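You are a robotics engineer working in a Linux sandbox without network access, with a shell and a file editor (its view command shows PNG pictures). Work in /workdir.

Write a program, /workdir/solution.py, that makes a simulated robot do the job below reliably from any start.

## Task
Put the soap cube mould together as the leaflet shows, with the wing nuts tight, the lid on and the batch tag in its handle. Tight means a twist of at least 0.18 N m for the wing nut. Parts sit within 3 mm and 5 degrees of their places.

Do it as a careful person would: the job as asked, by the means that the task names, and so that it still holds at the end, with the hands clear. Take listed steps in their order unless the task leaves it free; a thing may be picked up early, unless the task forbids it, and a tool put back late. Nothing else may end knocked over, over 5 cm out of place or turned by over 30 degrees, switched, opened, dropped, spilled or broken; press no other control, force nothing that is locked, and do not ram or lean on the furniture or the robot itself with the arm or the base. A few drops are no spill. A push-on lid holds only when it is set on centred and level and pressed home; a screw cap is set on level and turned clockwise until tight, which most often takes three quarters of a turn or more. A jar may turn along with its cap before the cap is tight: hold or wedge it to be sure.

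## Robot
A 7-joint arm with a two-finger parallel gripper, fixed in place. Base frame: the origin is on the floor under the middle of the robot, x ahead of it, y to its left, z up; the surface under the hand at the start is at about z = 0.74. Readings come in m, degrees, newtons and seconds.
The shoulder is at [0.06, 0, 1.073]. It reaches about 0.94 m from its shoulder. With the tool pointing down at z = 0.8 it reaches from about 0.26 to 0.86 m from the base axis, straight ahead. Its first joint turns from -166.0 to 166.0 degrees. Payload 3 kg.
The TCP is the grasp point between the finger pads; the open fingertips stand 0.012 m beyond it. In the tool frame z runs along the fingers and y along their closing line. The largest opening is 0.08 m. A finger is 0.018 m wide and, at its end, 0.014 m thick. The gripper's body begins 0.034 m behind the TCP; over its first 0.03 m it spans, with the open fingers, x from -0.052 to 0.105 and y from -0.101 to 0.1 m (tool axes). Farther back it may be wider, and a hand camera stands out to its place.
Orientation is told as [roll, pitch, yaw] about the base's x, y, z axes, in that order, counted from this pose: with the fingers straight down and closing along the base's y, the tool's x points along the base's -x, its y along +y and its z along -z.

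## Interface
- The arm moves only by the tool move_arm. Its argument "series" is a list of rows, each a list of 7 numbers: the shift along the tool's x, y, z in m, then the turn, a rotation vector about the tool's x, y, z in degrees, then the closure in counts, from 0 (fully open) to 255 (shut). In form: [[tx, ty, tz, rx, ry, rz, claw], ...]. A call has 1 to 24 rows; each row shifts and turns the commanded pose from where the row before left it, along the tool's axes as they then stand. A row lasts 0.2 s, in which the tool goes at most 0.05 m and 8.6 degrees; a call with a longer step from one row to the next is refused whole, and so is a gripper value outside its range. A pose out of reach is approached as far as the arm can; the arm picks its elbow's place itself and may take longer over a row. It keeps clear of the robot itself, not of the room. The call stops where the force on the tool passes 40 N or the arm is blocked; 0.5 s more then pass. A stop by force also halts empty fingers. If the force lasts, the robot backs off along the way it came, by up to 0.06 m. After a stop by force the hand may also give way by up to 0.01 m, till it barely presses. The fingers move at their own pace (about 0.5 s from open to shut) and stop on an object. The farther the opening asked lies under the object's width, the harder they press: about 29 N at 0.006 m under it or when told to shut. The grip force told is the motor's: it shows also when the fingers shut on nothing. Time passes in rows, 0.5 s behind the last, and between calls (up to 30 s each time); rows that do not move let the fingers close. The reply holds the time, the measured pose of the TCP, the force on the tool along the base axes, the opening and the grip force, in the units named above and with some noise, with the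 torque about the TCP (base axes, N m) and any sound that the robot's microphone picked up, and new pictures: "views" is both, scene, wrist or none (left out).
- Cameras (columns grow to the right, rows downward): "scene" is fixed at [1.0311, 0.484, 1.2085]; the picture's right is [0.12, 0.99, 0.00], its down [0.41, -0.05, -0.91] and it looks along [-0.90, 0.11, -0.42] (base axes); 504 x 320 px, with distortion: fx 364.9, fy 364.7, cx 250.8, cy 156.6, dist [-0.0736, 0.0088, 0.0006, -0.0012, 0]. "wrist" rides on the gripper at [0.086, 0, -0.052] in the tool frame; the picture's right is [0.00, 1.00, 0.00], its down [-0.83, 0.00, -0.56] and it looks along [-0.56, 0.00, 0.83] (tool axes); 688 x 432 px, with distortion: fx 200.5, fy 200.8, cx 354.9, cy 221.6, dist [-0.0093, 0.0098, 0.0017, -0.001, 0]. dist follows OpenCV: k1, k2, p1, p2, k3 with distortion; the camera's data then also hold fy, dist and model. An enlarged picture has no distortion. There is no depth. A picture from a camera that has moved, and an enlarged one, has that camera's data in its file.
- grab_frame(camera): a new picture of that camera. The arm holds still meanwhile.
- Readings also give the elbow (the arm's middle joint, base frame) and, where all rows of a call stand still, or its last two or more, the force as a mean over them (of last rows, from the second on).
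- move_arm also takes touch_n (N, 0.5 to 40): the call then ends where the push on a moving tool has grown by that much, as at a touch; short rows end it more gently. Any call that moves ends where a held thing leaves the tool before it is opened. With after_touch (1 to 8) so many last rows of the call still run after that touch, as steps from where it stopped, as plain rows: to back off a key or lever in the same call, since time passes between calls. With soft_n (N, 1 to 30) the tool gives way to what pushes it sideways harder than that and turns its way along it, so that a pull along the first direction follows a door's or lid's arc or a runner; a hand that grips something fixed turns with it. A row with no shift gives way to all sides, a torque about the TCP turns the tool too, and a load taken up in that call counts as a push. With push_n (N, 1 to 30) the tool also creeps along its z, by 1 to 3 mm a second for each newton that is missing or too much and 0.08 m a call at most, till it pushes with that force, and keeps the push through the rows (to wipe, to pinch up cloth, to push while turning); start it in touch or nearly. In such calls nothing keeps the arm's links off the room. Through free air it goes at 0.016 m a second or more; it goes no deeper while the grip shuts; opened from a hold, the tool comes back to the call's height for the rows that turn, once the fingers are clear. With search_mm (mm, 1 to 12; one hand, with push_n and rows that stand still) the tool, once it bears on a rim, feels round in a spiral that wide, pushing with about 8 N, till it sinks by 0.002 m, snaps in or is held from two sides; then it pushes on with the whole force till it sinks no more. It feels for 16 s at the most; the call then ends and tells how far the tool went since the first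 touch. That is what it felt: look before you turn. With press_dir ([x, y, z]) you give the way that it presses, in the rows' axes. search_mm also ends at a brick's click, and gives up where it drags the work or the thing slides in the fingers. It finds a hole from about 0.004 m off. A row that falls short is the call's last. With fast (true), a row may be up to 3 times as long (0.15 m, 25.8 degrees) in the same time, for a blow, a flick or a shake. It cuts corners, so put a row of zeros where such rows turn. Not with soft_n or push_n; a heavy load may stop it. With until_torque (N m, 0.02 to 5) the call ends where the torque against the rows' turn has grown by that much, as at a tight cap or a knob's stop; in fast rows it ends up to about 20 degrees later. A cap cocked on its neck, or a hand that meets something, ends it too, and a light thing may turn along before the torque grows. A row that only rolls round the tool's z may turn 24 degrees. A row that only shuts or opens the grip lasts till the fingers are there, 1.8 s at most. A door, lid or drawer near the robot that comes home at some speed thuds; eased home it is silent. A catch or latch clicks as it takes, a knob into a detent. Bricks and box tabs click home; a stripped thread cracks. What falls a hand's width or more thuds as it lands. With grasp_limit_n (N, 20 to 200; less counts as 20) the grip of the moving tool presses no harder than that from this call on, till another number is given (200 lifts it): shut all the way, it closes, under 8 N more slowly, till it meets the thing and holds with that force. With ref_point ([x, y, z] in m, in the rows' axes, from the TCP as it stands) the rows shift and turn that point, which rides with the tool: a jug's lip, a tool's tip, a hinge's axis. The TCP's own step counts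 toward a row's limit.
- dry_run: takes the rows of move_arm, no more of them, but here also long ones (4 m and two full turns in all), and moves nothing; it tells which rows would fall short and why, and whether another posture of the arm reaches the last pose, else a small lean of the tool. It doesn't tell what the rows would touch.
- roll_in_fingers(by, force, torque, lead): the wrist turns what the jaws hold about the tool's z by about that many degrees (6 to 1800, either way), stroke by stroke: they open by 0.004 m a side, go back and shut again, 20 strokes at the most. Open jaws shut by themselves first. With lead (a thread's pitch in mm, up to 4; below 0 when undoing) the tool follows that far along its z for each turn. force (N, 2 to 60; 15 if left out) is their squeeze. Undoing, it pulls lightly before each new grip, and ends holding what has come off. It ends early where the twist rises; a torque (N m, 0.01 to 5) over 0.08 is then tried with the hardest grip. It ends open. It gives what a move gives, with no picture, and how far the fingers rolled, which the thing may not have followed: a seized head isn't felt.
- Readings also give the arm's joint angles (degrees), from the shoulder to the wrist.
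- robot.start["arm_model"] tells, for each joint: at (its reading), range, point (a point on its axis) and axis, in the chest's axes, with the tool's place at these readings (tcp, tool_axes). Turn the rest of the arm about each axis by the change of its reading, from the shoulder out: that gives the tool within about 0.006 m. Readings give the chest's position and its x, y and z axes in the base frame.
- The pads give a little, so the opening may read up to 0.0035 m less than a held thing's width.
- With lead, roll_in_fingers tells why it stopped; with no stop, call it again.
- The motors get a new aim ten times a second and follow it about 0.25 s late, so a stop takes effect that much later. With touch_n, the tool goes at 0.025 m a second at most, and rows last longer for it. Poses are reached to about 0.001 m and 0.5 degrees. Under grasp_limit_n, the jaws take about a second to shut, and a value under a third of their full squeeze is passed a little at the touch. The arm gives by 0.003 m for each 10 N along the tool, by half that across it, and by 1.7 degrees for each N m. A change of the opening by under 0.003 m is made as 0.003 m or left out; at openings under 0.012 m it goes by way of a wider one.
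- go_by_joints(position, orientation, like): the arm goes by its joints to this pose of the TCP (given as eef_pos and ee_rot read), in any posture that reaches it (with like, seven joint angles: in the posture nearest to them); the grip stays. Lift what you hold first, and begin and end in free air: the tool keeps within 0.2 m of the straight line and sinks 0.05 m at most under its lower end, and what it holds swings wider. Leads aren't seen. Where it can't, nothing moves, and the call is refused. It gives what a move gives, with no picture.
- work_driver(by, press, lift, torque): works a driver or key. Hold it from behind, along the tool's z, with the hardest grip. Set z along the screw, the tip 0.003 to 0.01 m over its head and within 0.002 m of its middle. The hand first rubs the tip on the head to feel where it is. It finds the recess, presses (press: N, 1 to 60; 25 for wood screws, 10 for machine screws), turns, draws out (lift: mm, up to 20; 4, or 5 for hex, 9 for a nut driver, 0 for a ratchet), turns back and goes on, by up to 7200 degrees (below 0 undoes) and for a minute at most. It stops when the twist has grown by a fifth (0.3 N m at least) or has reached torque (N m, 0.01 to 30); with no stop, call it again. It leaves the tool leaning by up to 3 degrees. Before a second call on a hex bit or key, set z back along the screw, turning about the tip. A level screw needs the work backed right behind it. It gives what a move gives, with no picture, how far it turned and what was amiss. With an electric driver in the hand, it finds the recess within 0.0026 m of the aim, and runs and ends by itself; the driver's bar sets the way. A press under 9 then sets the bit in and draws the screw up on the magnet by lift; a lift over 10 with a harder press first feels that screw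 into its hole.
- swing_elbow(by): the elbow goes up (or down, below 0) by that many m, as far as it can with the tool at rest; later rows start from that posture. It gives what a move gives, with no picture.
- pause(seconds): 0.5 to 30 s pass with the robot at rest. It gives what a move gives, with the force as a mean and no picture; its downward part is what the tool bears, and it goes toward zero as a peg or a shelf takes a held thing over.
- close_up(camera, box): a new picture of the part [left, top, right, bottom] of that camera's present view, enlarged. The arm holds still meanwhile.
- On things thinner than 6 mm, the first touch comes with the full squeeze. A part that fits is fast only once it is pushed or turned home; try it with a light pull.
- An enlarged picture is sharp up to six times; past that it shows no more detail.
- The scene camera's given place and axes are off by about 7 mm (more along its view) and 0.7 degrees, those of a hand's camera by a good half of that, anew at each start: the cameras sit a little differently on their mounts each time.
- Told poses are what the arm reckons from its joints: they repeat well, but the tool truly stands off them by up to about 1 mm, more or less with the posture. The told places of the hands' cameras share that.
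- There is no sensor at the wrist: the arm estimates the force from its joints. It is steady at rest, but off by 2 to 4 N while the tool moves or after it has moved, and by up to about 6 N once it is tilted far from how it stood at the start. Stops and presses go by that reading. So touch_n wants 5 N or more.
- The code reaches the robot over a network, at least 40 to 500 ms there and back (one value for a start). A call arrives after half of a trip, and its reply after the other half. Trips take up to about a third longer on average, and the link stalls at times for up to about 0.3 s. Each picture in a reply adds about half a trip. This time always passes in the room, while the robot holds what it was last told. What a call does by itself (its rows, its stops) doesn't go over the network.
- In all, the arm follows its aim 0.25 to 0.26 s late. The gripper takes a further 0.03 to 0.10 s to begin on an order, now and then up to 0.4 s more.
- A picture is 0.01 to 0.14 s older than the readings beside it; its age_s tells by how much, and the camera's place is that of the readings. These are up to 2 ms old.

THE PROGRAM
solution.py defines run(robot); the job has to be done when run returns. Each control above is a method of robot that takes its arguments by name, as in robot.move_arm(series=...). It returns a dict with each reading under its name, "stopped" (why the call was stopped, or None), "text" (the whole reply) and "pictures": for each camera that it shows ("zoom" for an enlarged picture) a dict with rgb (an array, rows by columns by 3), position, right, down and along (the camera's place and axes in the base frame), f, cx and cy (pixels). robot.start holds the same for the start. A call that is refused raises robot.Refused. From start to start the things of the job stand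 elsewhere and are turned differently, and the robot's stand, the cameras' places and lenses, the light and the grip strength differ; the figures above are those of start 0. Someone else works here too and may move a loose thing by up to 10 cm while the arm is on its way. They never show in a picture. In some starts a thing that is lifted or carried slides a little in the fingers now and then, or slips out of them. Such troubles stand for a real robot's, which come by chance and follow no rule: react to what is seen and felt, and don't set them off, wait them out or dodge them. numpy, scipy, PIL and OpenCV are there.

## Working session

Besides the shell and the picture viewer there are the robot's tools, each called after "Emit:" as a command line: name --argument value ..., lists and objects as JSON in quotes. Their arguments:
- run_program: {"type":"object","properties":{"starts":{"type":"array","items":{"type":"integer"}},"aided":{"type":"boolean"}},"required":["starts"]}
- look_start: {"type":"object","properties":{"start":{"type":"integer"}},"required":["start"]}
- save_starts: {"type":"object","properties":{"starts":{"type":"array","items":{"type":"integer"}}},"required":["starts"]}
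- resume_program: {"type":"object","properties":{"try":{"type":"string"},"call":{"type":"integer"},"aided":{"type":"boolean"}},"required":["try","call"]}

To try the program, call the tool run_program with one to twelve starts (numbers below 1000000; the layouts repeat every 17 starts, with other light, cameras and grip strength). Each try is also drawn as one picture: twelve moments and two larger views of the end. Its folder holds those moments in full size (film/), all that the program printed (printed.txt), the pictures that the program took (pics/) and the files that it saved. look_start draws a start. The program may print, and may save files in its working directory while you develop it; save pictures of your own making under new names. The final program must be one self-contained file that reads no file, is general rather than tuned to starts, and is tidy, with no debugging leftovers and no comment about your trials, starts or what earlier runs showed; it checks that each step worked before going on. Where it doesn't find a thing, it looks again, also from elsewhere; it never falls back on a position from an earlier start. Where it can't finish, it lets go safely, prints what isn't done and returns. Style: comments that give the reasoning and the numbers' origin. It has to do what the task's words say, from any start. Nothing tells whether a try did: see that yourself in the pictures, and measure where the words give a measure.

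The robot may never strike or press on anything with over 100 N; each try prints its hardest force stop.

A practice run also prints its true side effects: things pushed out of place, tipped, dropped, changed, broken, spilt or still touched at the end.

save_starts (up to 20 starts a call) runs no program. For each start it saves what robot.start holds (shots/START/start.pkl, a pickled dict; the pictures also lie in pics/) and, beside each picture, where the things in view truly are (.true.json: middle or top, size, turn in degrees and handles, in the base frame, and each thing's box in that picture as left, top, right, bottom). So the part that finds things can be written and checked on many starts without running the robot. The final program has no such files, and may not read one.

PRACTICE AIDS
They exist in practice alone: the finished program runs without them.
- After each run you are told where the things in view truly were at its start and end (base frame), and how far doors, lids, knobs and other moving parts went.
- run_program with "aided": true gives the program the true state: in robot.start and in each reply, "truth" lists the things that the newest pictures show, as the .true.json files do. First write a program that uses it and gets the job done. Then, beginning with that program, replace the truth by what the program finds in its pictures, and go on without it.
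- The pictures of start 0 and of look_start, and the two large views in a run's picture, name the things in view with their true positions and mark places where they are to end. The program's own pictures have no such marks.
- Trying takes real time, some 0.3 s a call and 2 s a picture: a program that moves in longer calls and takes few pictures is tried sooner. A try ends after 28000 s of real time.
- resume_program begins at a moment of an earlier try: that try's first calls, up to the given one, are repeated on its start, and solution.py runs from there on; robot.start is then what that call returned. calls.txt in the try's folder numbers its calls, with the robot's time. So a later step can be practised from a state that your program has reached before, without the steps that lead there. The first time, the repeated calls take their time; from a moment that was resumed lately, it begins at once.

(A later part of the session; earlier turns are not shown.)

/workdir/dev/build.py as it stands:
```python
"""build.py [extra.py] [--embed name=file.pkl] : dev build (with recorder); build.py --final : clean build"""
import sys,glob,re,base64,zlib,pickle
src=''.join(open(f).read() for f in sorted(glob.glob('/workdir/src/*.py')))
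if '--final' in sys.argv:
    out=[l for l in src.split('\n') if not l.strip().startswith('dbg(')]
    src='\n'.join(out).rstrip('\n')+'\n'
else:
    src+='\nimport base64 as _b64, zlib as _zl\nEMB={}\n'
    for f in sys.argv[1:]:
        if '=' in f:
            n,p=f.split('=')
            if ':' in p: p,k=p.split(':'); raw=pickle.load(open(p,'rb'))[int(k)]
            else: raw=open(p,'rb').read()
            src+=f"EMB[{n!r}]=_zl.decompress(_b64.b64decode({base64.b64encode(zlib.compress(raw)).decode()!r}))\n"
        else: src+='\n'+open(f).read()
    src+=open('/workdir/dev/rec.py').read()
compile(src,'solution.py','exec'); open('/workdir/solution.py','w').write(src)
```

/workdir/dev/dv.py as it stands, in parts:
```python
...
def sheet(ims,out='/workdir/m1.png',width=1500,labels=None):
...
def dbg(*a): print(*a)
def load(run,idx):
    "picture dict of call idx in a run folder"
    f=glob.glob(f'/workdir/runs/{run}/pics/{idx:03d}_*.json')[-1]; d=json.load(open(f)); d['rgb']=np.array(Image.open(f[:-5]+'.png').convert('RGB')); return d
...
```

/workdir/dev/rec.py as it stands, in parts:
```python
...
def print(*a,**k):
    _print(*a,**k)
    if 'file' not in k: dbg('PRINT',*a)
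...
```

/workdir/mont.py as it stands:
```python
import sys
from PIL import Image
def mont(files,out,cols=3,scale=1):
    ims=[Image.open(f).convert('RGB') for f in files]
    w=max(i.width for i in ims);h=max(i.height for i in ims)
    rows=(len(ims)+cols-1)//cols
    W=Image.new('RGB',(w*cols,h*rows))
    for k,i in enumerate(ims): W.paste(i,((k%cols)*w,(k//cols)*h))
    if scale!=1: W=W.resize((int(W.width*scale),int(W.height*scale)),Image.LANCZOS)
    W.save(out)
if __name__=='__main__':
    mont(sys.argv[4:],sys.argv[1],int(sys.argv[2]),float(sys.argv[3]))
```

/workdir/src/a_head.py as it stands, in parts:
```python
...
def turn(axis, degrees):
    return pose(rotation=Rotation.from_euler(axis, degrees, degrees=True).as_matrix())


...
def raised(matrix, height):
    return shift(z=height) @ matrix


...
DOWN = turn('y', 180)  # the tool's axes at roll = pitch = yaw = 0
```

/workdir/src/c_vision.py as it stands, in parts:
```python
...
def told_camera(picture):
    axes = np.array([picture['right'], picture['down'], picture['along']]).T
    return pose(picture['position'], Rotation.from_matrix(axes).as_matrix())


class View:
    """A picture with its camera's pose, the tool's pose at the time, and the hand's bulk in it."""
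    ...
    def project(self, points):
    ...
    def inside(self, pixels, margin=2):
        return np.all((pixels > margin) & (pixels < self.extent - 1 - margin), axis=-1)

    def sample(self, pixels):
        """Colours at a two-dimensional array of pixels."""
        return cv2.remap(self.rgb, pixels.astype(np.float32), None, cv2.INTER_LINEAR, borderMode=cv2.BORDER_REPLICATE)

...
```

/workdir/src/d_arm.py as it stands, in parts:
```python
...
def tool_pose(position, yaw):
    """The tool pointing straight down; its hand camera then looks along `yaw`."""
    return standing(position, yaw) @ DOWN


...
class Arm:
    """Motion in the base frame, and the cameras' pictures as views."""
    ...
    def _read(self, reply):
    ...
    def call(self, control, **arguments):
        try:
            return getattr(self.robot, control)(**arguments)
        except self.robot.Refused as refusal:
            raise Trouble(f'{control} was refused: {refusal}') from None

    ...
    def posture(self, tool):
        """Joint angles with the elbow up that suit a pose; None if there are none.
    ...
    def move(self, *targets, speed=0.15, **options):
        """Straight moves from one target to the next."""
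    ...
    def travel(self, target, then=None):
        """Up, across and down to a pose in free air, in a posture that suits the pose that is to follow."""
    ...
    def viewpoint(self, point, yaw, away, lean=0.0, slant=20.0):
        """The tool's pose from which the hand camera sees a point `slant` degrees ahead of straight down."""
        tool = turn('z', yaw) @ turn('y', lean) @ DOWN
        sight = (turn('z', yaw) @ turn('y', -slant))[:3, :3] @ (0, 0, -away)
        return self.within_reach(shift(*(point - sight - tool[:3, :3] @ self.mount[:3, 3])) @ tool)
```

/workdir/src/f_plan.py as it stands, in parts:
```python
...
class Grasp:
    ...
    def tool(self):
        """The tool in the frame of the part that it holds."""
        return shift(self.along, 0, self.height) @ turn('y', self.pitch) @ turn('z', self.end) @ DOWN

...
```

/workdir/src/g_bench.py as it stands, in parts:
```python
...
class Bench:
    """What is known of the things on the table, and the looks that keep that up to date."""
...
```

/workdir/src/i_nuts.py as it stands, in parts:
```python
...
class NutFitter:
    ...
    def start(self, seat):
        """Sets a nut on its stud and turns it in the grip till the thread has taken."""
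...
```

```bash
cd /workdir && python3 mont.py m1.png 2 1 runs/037_start41/film/00_0s.png runs/037_start41/film/11_7s.png; python3 - <<'E'
import pickle
L=pickle.load(open('/workdir/runs/037_start41/rec.pkl','rb'))
print(L[0][2]['elbow'],L[2][2]['elbow'],L[4][2]['text'][:700]); print(L[0][2]['arm_model']['range'])
E
```

```text
[-0.075, -0.128, 1.342] [-0.2551, 0.059, 1.138] t: 4.7
eef_pos: [-0.0052, 0.5109, 1.0759]
ee_rot: [-0.1, -0.1, 0.0]
wrist_force: [-0.6, -1.7, 0.2]
wrist_torque: [-0.05, -0.27, 0.04]
gripper_width: 0.08
gripper_force: 0.0
joint angles: [-7.8, -81.9, 66.7, 117.9, 71.2, 106.2, 49.9]
elbow: [-0.235, 0.1169, 1.15]
out of reach, approached as far as the arm can: row 3 (row 3: the arm would meet the robot's body; short by 0.009 m and 0.0 degrees)
joints allow a turn about the tool's z of: [0.0, -20.0]
chest position: [-0.0001, 0.0001, 1.073]
chest axes: [[1.0, -0.0001, 0.0], [0.0001, 1.0, 0.0], [0.0, 0.0, 1.0]]
[[-164.0, 164.0], [-99.0, 99.0], [-164.0, 164.0], [6.0, 174.0], [-164.0, 164.0], [-33.0, 179.0], [-209.0, 119.0]]
```

View /workdir/m1.png

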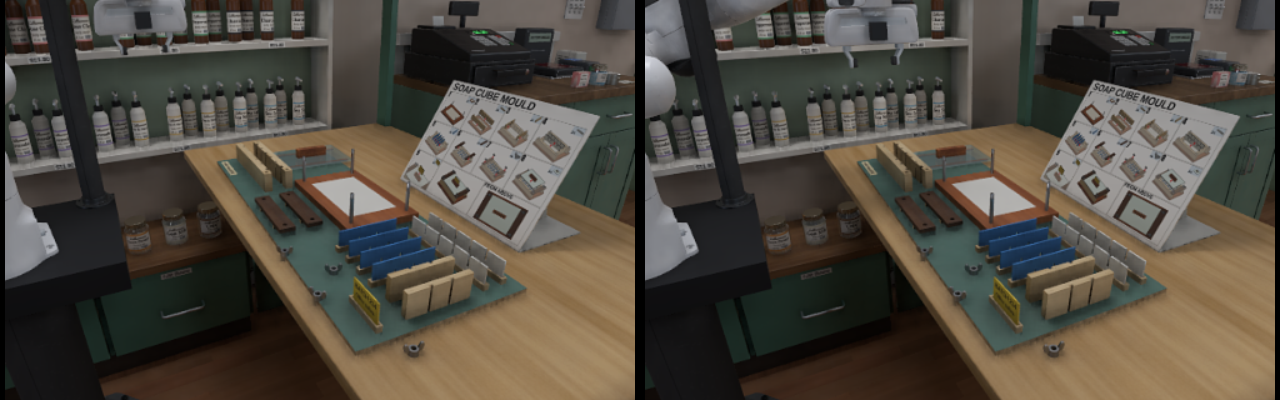

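```bash
cd /workdir && cat > dev/t32.py <<'E'
exec(open('/workdir/dev/dv.py').read())
ims=[]
for s in range(17):
    st=pickle.load(open(f'/workdir/shots/{s}/start.pkl','rb')); print(s,st['eef_pos'],st['joint angles'],st['elbow'],np.round(st['pictures']['scene']['position'],2))
    ims.append(cv2.resize(st['pictures']['scene']['rgb'],None,fx=.58,fy=.58,interpolation=cv2.INTER_AREA))
sheet(ims,labels=range(17))
L=pickle.load(open('/workdir/runs/037_start41/rec.pkl','rb')); p=L[0][2]['pictures']['scene']; C=told_camera(p)
for u,v,z in ((90,200,.76),(90,200,.8)):
    d=C[:3,:3]@np.array([(u*504/640-p['cx'])/p['f'],(v*504/640-p['cy'])/p['f'],1]); print(C[:3,3]+d*(z-C[2,3])/d[2])
E
python3 dev/t32.py
```

```text
0 [0.1502, 0.4441, 1.0718] [77.4, -16.1, 1.1, 136.2, 0.3, 60.0, 78.4] [0.0572, -0.0079, 1.3989] [1.03 0.48 1.21]
1 [0.281, 0.4073, 1.0526] [60.9, -13.2, 0.6, 136.1, 0.2, 57.0, 61.4] [0.0629, 0.008, 1.3988] [0.97 0.22 1.26]
2 [0.1363, 0.4092, 1.0125] [77.9, -18.3, 1.5, 147.6, 0.6, 50.8, 78.9] [0.053, -0.0201, 1.3991] [ 0.76 -0.07  1.07]
3 [-0.0733, 0.396, 1.0634] [90.5, -23.1, 17.1, 142.8, 7.7, 59.5, 102.4] [0.036, -0.0511, 1.3949] [1.   0.48 1.09]
4 [-0.1753, 0.451, 1.0663] [111.8, -6.3, 5.6, 126.6, 0.7, 59.6, 117.0] [0.0351, 0.04, 1.396] [0.88 0.17 1.3 ]
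5 [0.2595, 0.477, 1.065] [65.9, -4.8, 1.4, 125.1, 0.1, 59.6, 67.4] [0.0809, 0.0521, 1.3948] [0.96 0.17 1.18]
6 [0.4097, 0.2299, 1.0393] [32.9, -20.1, 0.4, 145.0, 0.2, 55.3, 33.2] [0.033, -0.0169, 1.398] [1.26 0.16 1.45]
7 [-0.03, 0.5129, 1.0534] [30.6, -9.4, 67.4, 125.2, 10.2, 58.8, 92.4] [0.004, 0.0551, 1.39] [ 1.21 -0.05  1.24]
8 [-0.0745, 0.4084, 1.061] [88.4, -20.8, 18.8, 141.0, 7.6, 59.0, 102.1] [0.032, -0.0379, 1.3959] [1.   0.37 1.16]
9 [0.5452, 0.0568, 1.0235] [6.2, -6.8, 0.5, 133.9, -0.1, 52.9, 6.8] [0.1039, 0.0061, 1.397] [ 0.56 -0.4   1.06]
10 [0.1426, 0.5081, 1.0656] [79.5, -5.2, 1.3, 125.5, 0.1, 59.6, 80.7] [0.068, 0.0529, 1.395] [0.92 0.14 1.11]
11 [0.1467, 0.3543, 1.0829] [76.1, -33.6, 0.1, 149.3, 0.2, 64.0, 76.1] [0.034, -0.103, 1.382] [0.98 0.11 1.21]
12 [0.1771, 0.3689, 1.068] [71.0, -28.1, 1.3, 147.4, 0.7, 60.7, 71.8] [0.0329, -0.0719, 1.3909] [1.02 0.02 1.16]
13 [0.1328, 0.4133, 1.0449] [78.4, -20.5, 1.6, 144.4, 0.7, 56.0, 79.5] [0.051, -0.0319, 1.3978] [1.3  0.28 1.38]
14 [-0.0833, 0.4451, 1.0376] [73.0, -13.7, 33.8, 136.5, 9.2, 55.3, 100.8] [0.0141, 0.0049, 1.3962] [1.03 0.4  1.13]
15 [0.1505, 0.4066, 1.0411] [75.8, -20.7, 1.6, 145.2, 0.7, 55.5, 76.9] [0.049, -0.033, 1.398] [ 0.96 -0.32  1.34]
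16 [-0.0413, 0.4831, 1.0889] [38.9, -19.8, 58.1, 126.6, 18.5, 65.4, 87.5] [-0.0349, 0.013, 1.3848] [ 0.91 -0.03  1.14]
[-0.13  0.18  0.76]
[-0.03  0.19  0.8 ]
```

View /workdir/m1.png

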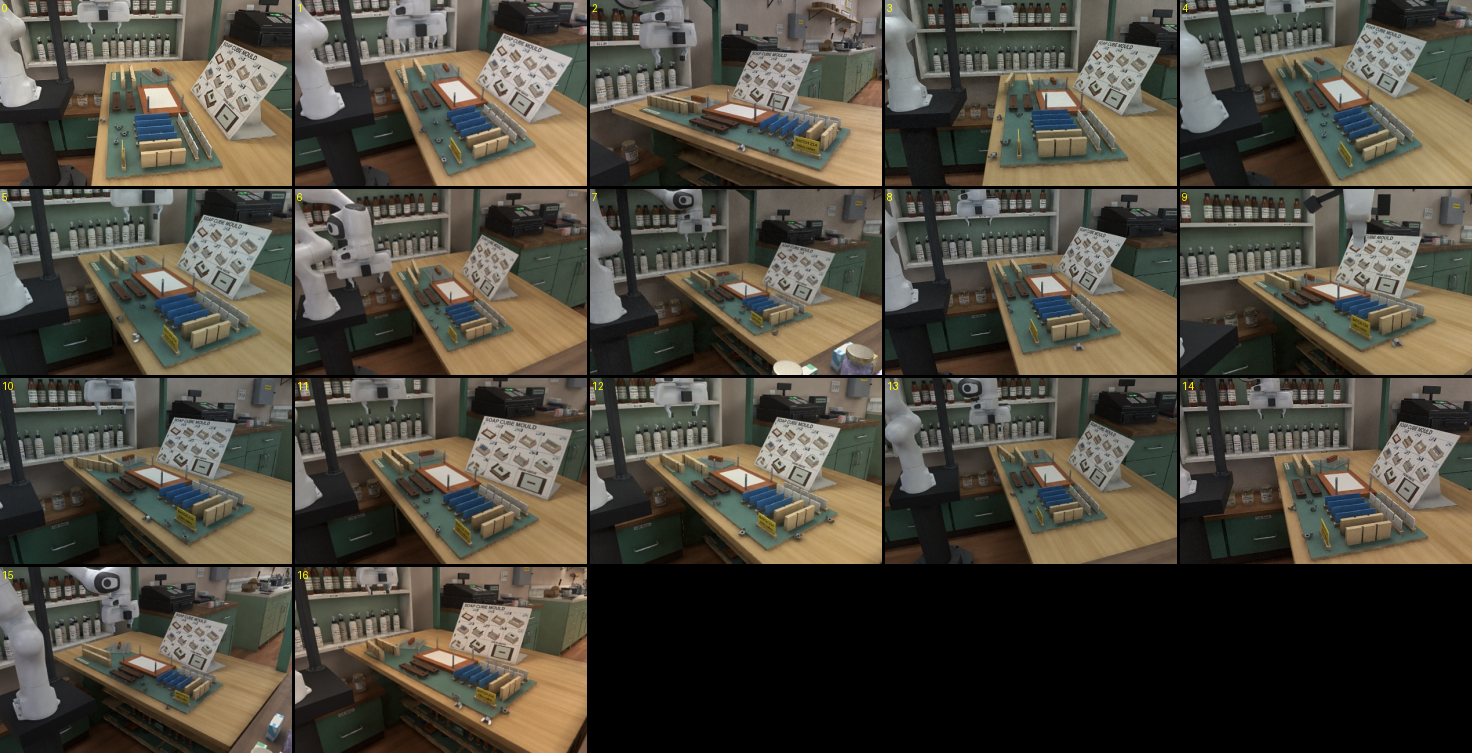

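```bash
cd /workdir && cat > dev/t32.py <<'E'
exec(open('/workdir/dev/dv.py').read())
V=[]
for s in (0,1,3,4,5,7,8,10,11,12,14,16):
    p=pickle.load(open(f'/workdir/shots/{s}/start.pkl','rb'))['pictures']['scene']; V.append(View(p,told_camera(p)))
best=[]
for x in np.arange(-.3,.15,.005):
  for y in np.arange(.05,.35,.005):
    P=np.c_[np.full(8,x),np.full(8,y),np.linspace(.9,1.1,8)]; d=[]
    for v in V:
        px=v.project(P); ok=v.inside(px)
        if ok.any(): d.append(v.sample(px[None])[0][ok].mean())
    if len(d)>8: best.append((np.mean(d),x,y))
best.sort(); print(np.array(best[:3])); b=np.array([q for q in best if q[0]<best[0][0]+6]); print(b[:,1:].min(0),b[:,1:].max(0))
E
python3 dev/t32.py; cat > dev/x_fly.py <<'E'
def run(robot):
    arm=Arm(robot); bench=Bench(arm)
    T=arm.viewpoint(np.array([.165,.70,.769]),82,.36,lean=20,slant=0); like=arm.posture(T)
    def fly(T,**k):
        o=Rotation.from_matrix((T @ DOWN)[:3, :3]).as_euler('xyz', degrees=True)
        try: r=arm.call('go_by_joints',position=T[:3,3].tolist(),orientation=o.tolist(),**k); arm.aim=T; arm._read(r); dbg('EXP ok',arm.joints); return True
        except Trouble as e: dbg('EXP',e); return False
    robot.grab_frame(camera='wrist')
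    for k in range(4):
        dbg('EXP',arm.move(raised(arm.aim,.1)),arm.tool[:3,3],arm.joints,arm.reply['elbow'])
        if fly(T,like=[float(a) for a in like]): break
    arm.travel(tool_pose((.3,.3,1.1),60)); arm.travel(tool_pose((.25,.35,1.2),-160)@turn('y',-60)); robot.grab_frame(camera='wrist')
E
python3 dev/build.py dev/x_fly.py && echo ok
```

```text
[[35.13 -0.14  0.16]
 [35.15 -0.14  0.16]
 [35.17 -0.16  0.16]]
[-0.27  0.15] [-0.02  0.18]
ok
```

Emit:
run_program --starts '[41]'

```text
start 41: the program ran to its end; ended at 5 s after 11 calls; force stops 0; side effects: none; picture: runs/038_start41/film.png
truly, at the start (base frame, m): cube mould base middle [0.145, 0.729, 0.793], turned -2.0 degrees; long mould wall middle [-0.139, 0.635, 0.774], turned -2.0 degrees; short mould wall middle [0.497, 0.65, 0.774], turned -92.0 degrees; long divider middle [0.443, 0.797, 0.771], turned -2.0 degrees; clamp bar middle [0.14, 0.594, 0.762], turned 88.0 degrees; long mould wall middle [-0.141, 0.58, 0.774], turned 178.0 degrees; short mould wall middle [0.542, 0.648, 0.774], turned 88.0 degrees; long divider middle [0.441, 0.755, 0.771], turned -2.0 degrees; clamp bar middle [0.137, 0.532, 0.762], turned 88.0 degrees; short divider middle [0.327, 0.656, 0.771], turned 88.0 degrees; short divider middle [0.368, 0.655, 0.771], turned 88.0 degrees; short divider middle [0.409, 0.653, 0.771], turned 88.0 degrees; short divider middle [0.45, 0.652, 0.771], turned 88.0 degrees; mould lid middle [-0.18, 0.781, 0.767], turned -94.0 degrees; batch tag middle [0.507, 0.534, 0.774], turned -2.0 degrees; wing nut middle [0.288, 0.494, 0.758], turned 55.0 degrees
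truly, at the end (base frame, m): cube mould base middle [0.145, 0.729, 0.793], turned -2.0 degrees; long mould wall middle [-0.139, 0.635, 0.774], turned -2.0 degrees; short mould wall middle [0.497, 0.65, 0.774], turned -92.0 degrees; long divider middle [0.443, 0.797, 0.771], turned -2.0 degrees; clamp bar middle [0.14, 0.594, 0.762], turned 88.0 degrees; long mould wall middle [-0.141, 0.58, 0.774], turned 178.0 degrees; short mould wall middle [0.542, 0.648, 0.774], turned 88.0 degrees; long divider middle [0.441, 0.755, 0.771], turned -2.0 degrees; clamp bar middle [0.137, 0.532, 0.762], turned 88.0 degrees; short divider middle [0.327, 0.656, 0.771], turned 88.0 degrees; short divider middle [0.368, 0.655, 0.771], turned 88.0 degrees; short divider middle [0.409, 0.653, 0.771], turned 88.0 degrees; short divider middle [0.45, 0.652, 0.771], turned 88.0 degrees; mould lid middle [-0.18, 0.781, 0.767], turned -94.0 degrees; batch tag middle [0.507, 0.534, 0.774], turned -2.0 degrees; wing nut middle [0.288, 0.494, 0.758], turned 55.0 degrees
Traceback (most recent call last):
  File "solution.py", line 1856, in run
    try: _inner(_REC)
         ~~~~~~^^^^^^
  File "solution.py", line 1814, in run
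    arm.travel(tool_pose((.3,.3,1.1),60)); arm.travel(tool_pose((.25,.35,1.2),-160)@turn('y',-60)); robot.grab_frame(camera='wrist')
    ~~~~~~~~~~^^^^^^^^^^^^^^^^^^^^^^^^^^^
  File "solution.py", line 823, in travel
    stopped = self.rise() or self.fly(self.overhead(target), like) or self.move(target, rest=1)
                             ~~~~~~~~^^^^^^^^^^^^^^^^^^^^^^^^^^^^^
  File "solution.py", line 779, in fly
    raise Trouble('the arm found no way to a pose')
<run_path>.Trouble: the arm found no way to a pose

real s 9 cpu 0
```

```bash
cd /workdir && grep "EXP\|stopped\|Trace\|Error" runs/038_start41/dbg.txt | cut -c1-170; python3 mont.py m1.png 2 1 runs/038_start41/pics/*_wrist.png
```

```text
[2|-1] EXP None [-0.16  0.34  1.2 ] [ 62.3 -42.7  43.8 125.7  28.   88.   96.5] [-0.07, -0.1241, 1.3458]
[3|-1] EXP go_by_joints was refused: it found no way there; nothing moved
[4|-1]    stopped: a row fell short [-0.5 -0.2 -0.6] [ 0.   -0.09  0.09] 80.0
[4|-1] EXP a row fell short [-0.16  0.34  1.22] [ 60.3 -42.8  43.4 121.8  27.8  91.7  96.1] [-0.074, -0.1199, 1.346]
[5|-1] EXP go_by_joints was refused: it found no way there; nothing moved
[6|-1]    stopped: a row fell short [-0.6 -0.4 -0.7] [ 0.01 -0.1   0.1 ] 80.0
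[6|-1] EXP a row fell short [-0.16  0.34  1.22] [ 60.4 -42.8  43.4 121.8  27.8  91.7  96.1] [-0.074, -0.1199, 1.346]
[7|-1] EXP go_by_joints was refused: it found no way there; nothing moved
[8|-1]    stopped: a row fell short [-0.5 -0.3 -0.8] [ 0.01 -0.09  0.09] 80.0
[8|-1] EXP a row fell short [-0.16  0.34  1.22] [ 60.4 -42.8  43.4 121.8  27.8  91.7  96.1] [-0.074, -0.1199, 1.346]
[9|-1] EXP go_by_joints was refused: it found no way there; nothing moved
[11|-1] PRINT Traceback (most recent call last):
    stopped = self.rise() or self.fly(self.overhead(target), like) or self.move(target, rest=1)
```

View /workdir/m1.png

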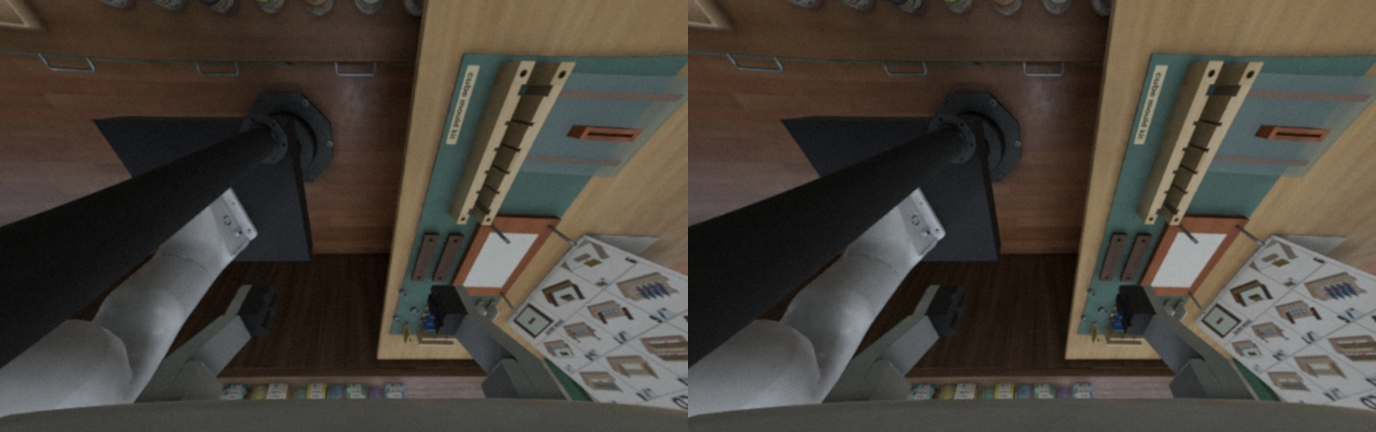

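```bash
cd /workdir && python3 - <<'E'
import pickle
L=pickle.load(open('/workdir/runs/038_start41/rec.pkl','rb'))
print([l for l in L[4][2]['text'].split('\n') if 'reach' in l])
E
cat > dev/x_fly.py <<'E'
def run(robot):
    arm=Arm(robot); bench=Bench(arm)
    T=arm.viewpoint(np.array([.165,.70,.769]),82,.36,lean=20,slant=0); like=arm.posture(T)
    def fly(T,**k):
        o=Rotation.from_matrix((T @ DOWN)[:3, :3]).as_euler('xyz', degrees=True)
        try: r=arm.call('go_by_joints',position=T[:3,3].tolist(),orientation=o.tolist(),**k); arm.aim=T; arm._read(r); dbg('EXP ok',arm.joints); return True
        except Trouble as e: dbg('EXP',e); return False
    def swing():
        try: r=robot.swing_elbow(by=.1); arm._read(r); dbg('EXP swing',arm.joints,r['elbow'],r['text'][-300:].replace('\n',' | '))
        except robot.Refused as e: dbg('EXP',e)
    if not fly(T,like=[float(a) for a in like]):
        swing()
        if not fly(T,like=[float(a) for a in like]):
            dbg('EXP',arm.move(raised(arm.aim,-.1)),arm.tool[:3,3],arm.joints,arm.reply['elbow'])
            if not fly(T,like=[float(a) for a in like]):
                swing(); fly(T,like=[float(a) for a in like])
    fly(tool_pose((.45,.3,1.25),10)@turn('y',45)); robot.grab_frame(camera='wrist')
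    fly(tool_pose((.45,.3,1.25),10)@turn('y',-45)); robot.grab_frame(camera='wrist')
E
python3 dev/build.py dev/x_fly.py && echo ok
```

```text
["out of reach, approached as far as the arm can: row 2 (row 2: the arm would meet the robot's body; short by 0.025 m and 0.0 degrees)"]
ok
```

Emit:
run_program --starts '[41]'

```text
start 41: the program ran to its end; ended at 5 s after 11 calls; force stops 0; side effects: none; picture: runs/039_start41/film.png
truly, at the start (base frame, m): cube mould base middle [0.145, 0.729, 0.793], turned -2.0 degrees; long mould wall middle [-0.139, 0.635, 0.774], turned -2.0 degrees; short mould wall middle [0.497, 0.65, 0.774], turned -92.0 degrees; long divider middle [0.443, 0.797, 0.771], turned -2.0 degrees; clamp bar middle [0.14, 0.594, 0.762], turned 88.0 degrees; long mould wall middle [-0.141, 0.58, 0.774], turned 178.0 degrees; short mould wall middle [0.542, 0.648, 0.774], turned 88.0 degrees; long divider middle [0.441, 0.755, 0.771], turned -2.0 degrees; clamp bar middle [0.137, 0.532, 0.762], turned 88.0 degrees; short divider middle [0.327, 0.656, 0.771], turned 88.0 degrees; short divider middle [0.368, 0.655, 0.771], turned 88.0 degrees; short divider middle [0.409, 0.653, 0.771], turned 88.0 degrees; short divider middle [0.45, 0.652, 0.771], turned 88.0 degrees; mould lid middle [-0.18, 0.781, 0.767], turned -94.0 degrees; batch tag middle [0.507, 0.534, 0.774], turned -2.0 degrees; wing nut middle [0.288, 0.494, 0.758], turned 55.0 degrees
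truly, at the end (base frame, m): cube mould base middle [0.145, 0.729, 0.793], turned -2.0 degrees; long mould wall middle [-0.139, 0.635, 0.774], turned -2.0 degrees; short mould wall middle [0.497, 0.65, 0.774], turned -92.0 degrees; long divider middle [0.443, 0.797, 0.771], turned -2.0 degrees; clamp bar middle [0.14, 0.594, 0.762], turned 88.0 degrees; long mould wall middle [-0.141, 0.58, 0.774], turned 178.0 degrees; short mould wall middle [0.542, 0.648, 0.774], turned 88.0 degrees; long divider middle [0.441, 0.755, 0.771], turned -2.0 degrees; clamp bar middle [0.137, 0.532, 0.762], turned 88.0 degrees; short divider middle [0.327, 0.656, 0.771], turned 88.0 degrees; short divider middle [0.368, 0.655, 0.771], turned 88.0 degrees; short divider middle [0.409, 0.653, 0.771], turned 88.0 degrees; short divider middle [0.45, 0.652, 0.771], turned 88.0 degrees; mould lid middle [-0.18, 0.781, 0.767], turned -94.0 degrees; batch tag middle [0.507, 0.534, 0.774], turned -2.0 degrees; wing nut middle [0.288, 0.494, 0.758], turned 55.0 degrees
real s 12 cpu 0
```

```bash
cd /workdir && grep "EXP\|stopped\|Trace\|Error" runs/039_start41/dbg.txt | cut -c1-400; python3 mont.py m1.png 2 1 $(ls runs/039_start41/pics/*_wrist.png | tail -2)
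```

```text
[1|-1] EXP go_by_joints was refused: it found no way there; nothing moved
[2|-1]    stopped: a row fell short [-0.2  0.3  0.1] [-0.18 -0.09  0.09] 80.0
[2|-1] EXP swing [ 72.1 -36.8  44.  139.3  26.1  70.8 100.7] [-0.0378, -0.1171, 1.3621] 0.09, 0.09] | gripper_width: 0.08 | gripper_force: 0.0 | joint angles: [72.1, -36.8, 44.0, 139.3, 26.1, 70.8, 100.7] | elbow: [-0.0378, -0.1171, 1.3621] | out of reach, approached as far as the arm can: row 1 | chest position: [-0.0001, 0.0, 1.073] | chest axes: [[1.0, 0.0, 0.0], [0.0, 1.0, 0.0], [0.0, 0.0, 1.0
[3|-1] EXP go_by_joints was refused: it found no way there; nothing moved
[4|-1] EXP None [-0.16  0.34  1.  ] [ 67.1 -31.4  55.4 148.3  31.4  55.1  98.9] [-0.0512, -0.0892, 1.3671]
[5|-1] EXP go_by_joints was refused: it found no way there; nothing moved
[6|-1]    stopped: a row fell short [-0.1 -1.5  1.2] [ 0.06 -0.09  0.01] 80.0
[6|-1] EXP swing [ 67.2 -31.5  55.3 148.3  31.4  55.1  98.9] [-0.0512, -0.0892, 1.3671] -0.09, 0.01] | gripper_width: 0.08 | gripper_force: 0.0 | joint angles: [67.2, -31.5, 55.3, 148.3, 31.4, 55.1, 98.9] | elbow: [-0.0512, -0.0892, 1.3671] | out of reach, approached as far as the arm can: row 1 | chest position: [-0.0001, 0.0, 1.073] | chest axes: [[1.0, 0.0, 0.0], [0.0, 1.0, 0.0], [0.0, 0.0, 1.0
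[7|-1] EXP go_by_joints was refused: it found no way there; nothing moved
[8|-1] EXP go_by_joints was refused: it found no way there; nothing moved
[10|-1] EXP go_by_joints was refused: it found no way there; nothing moved
```

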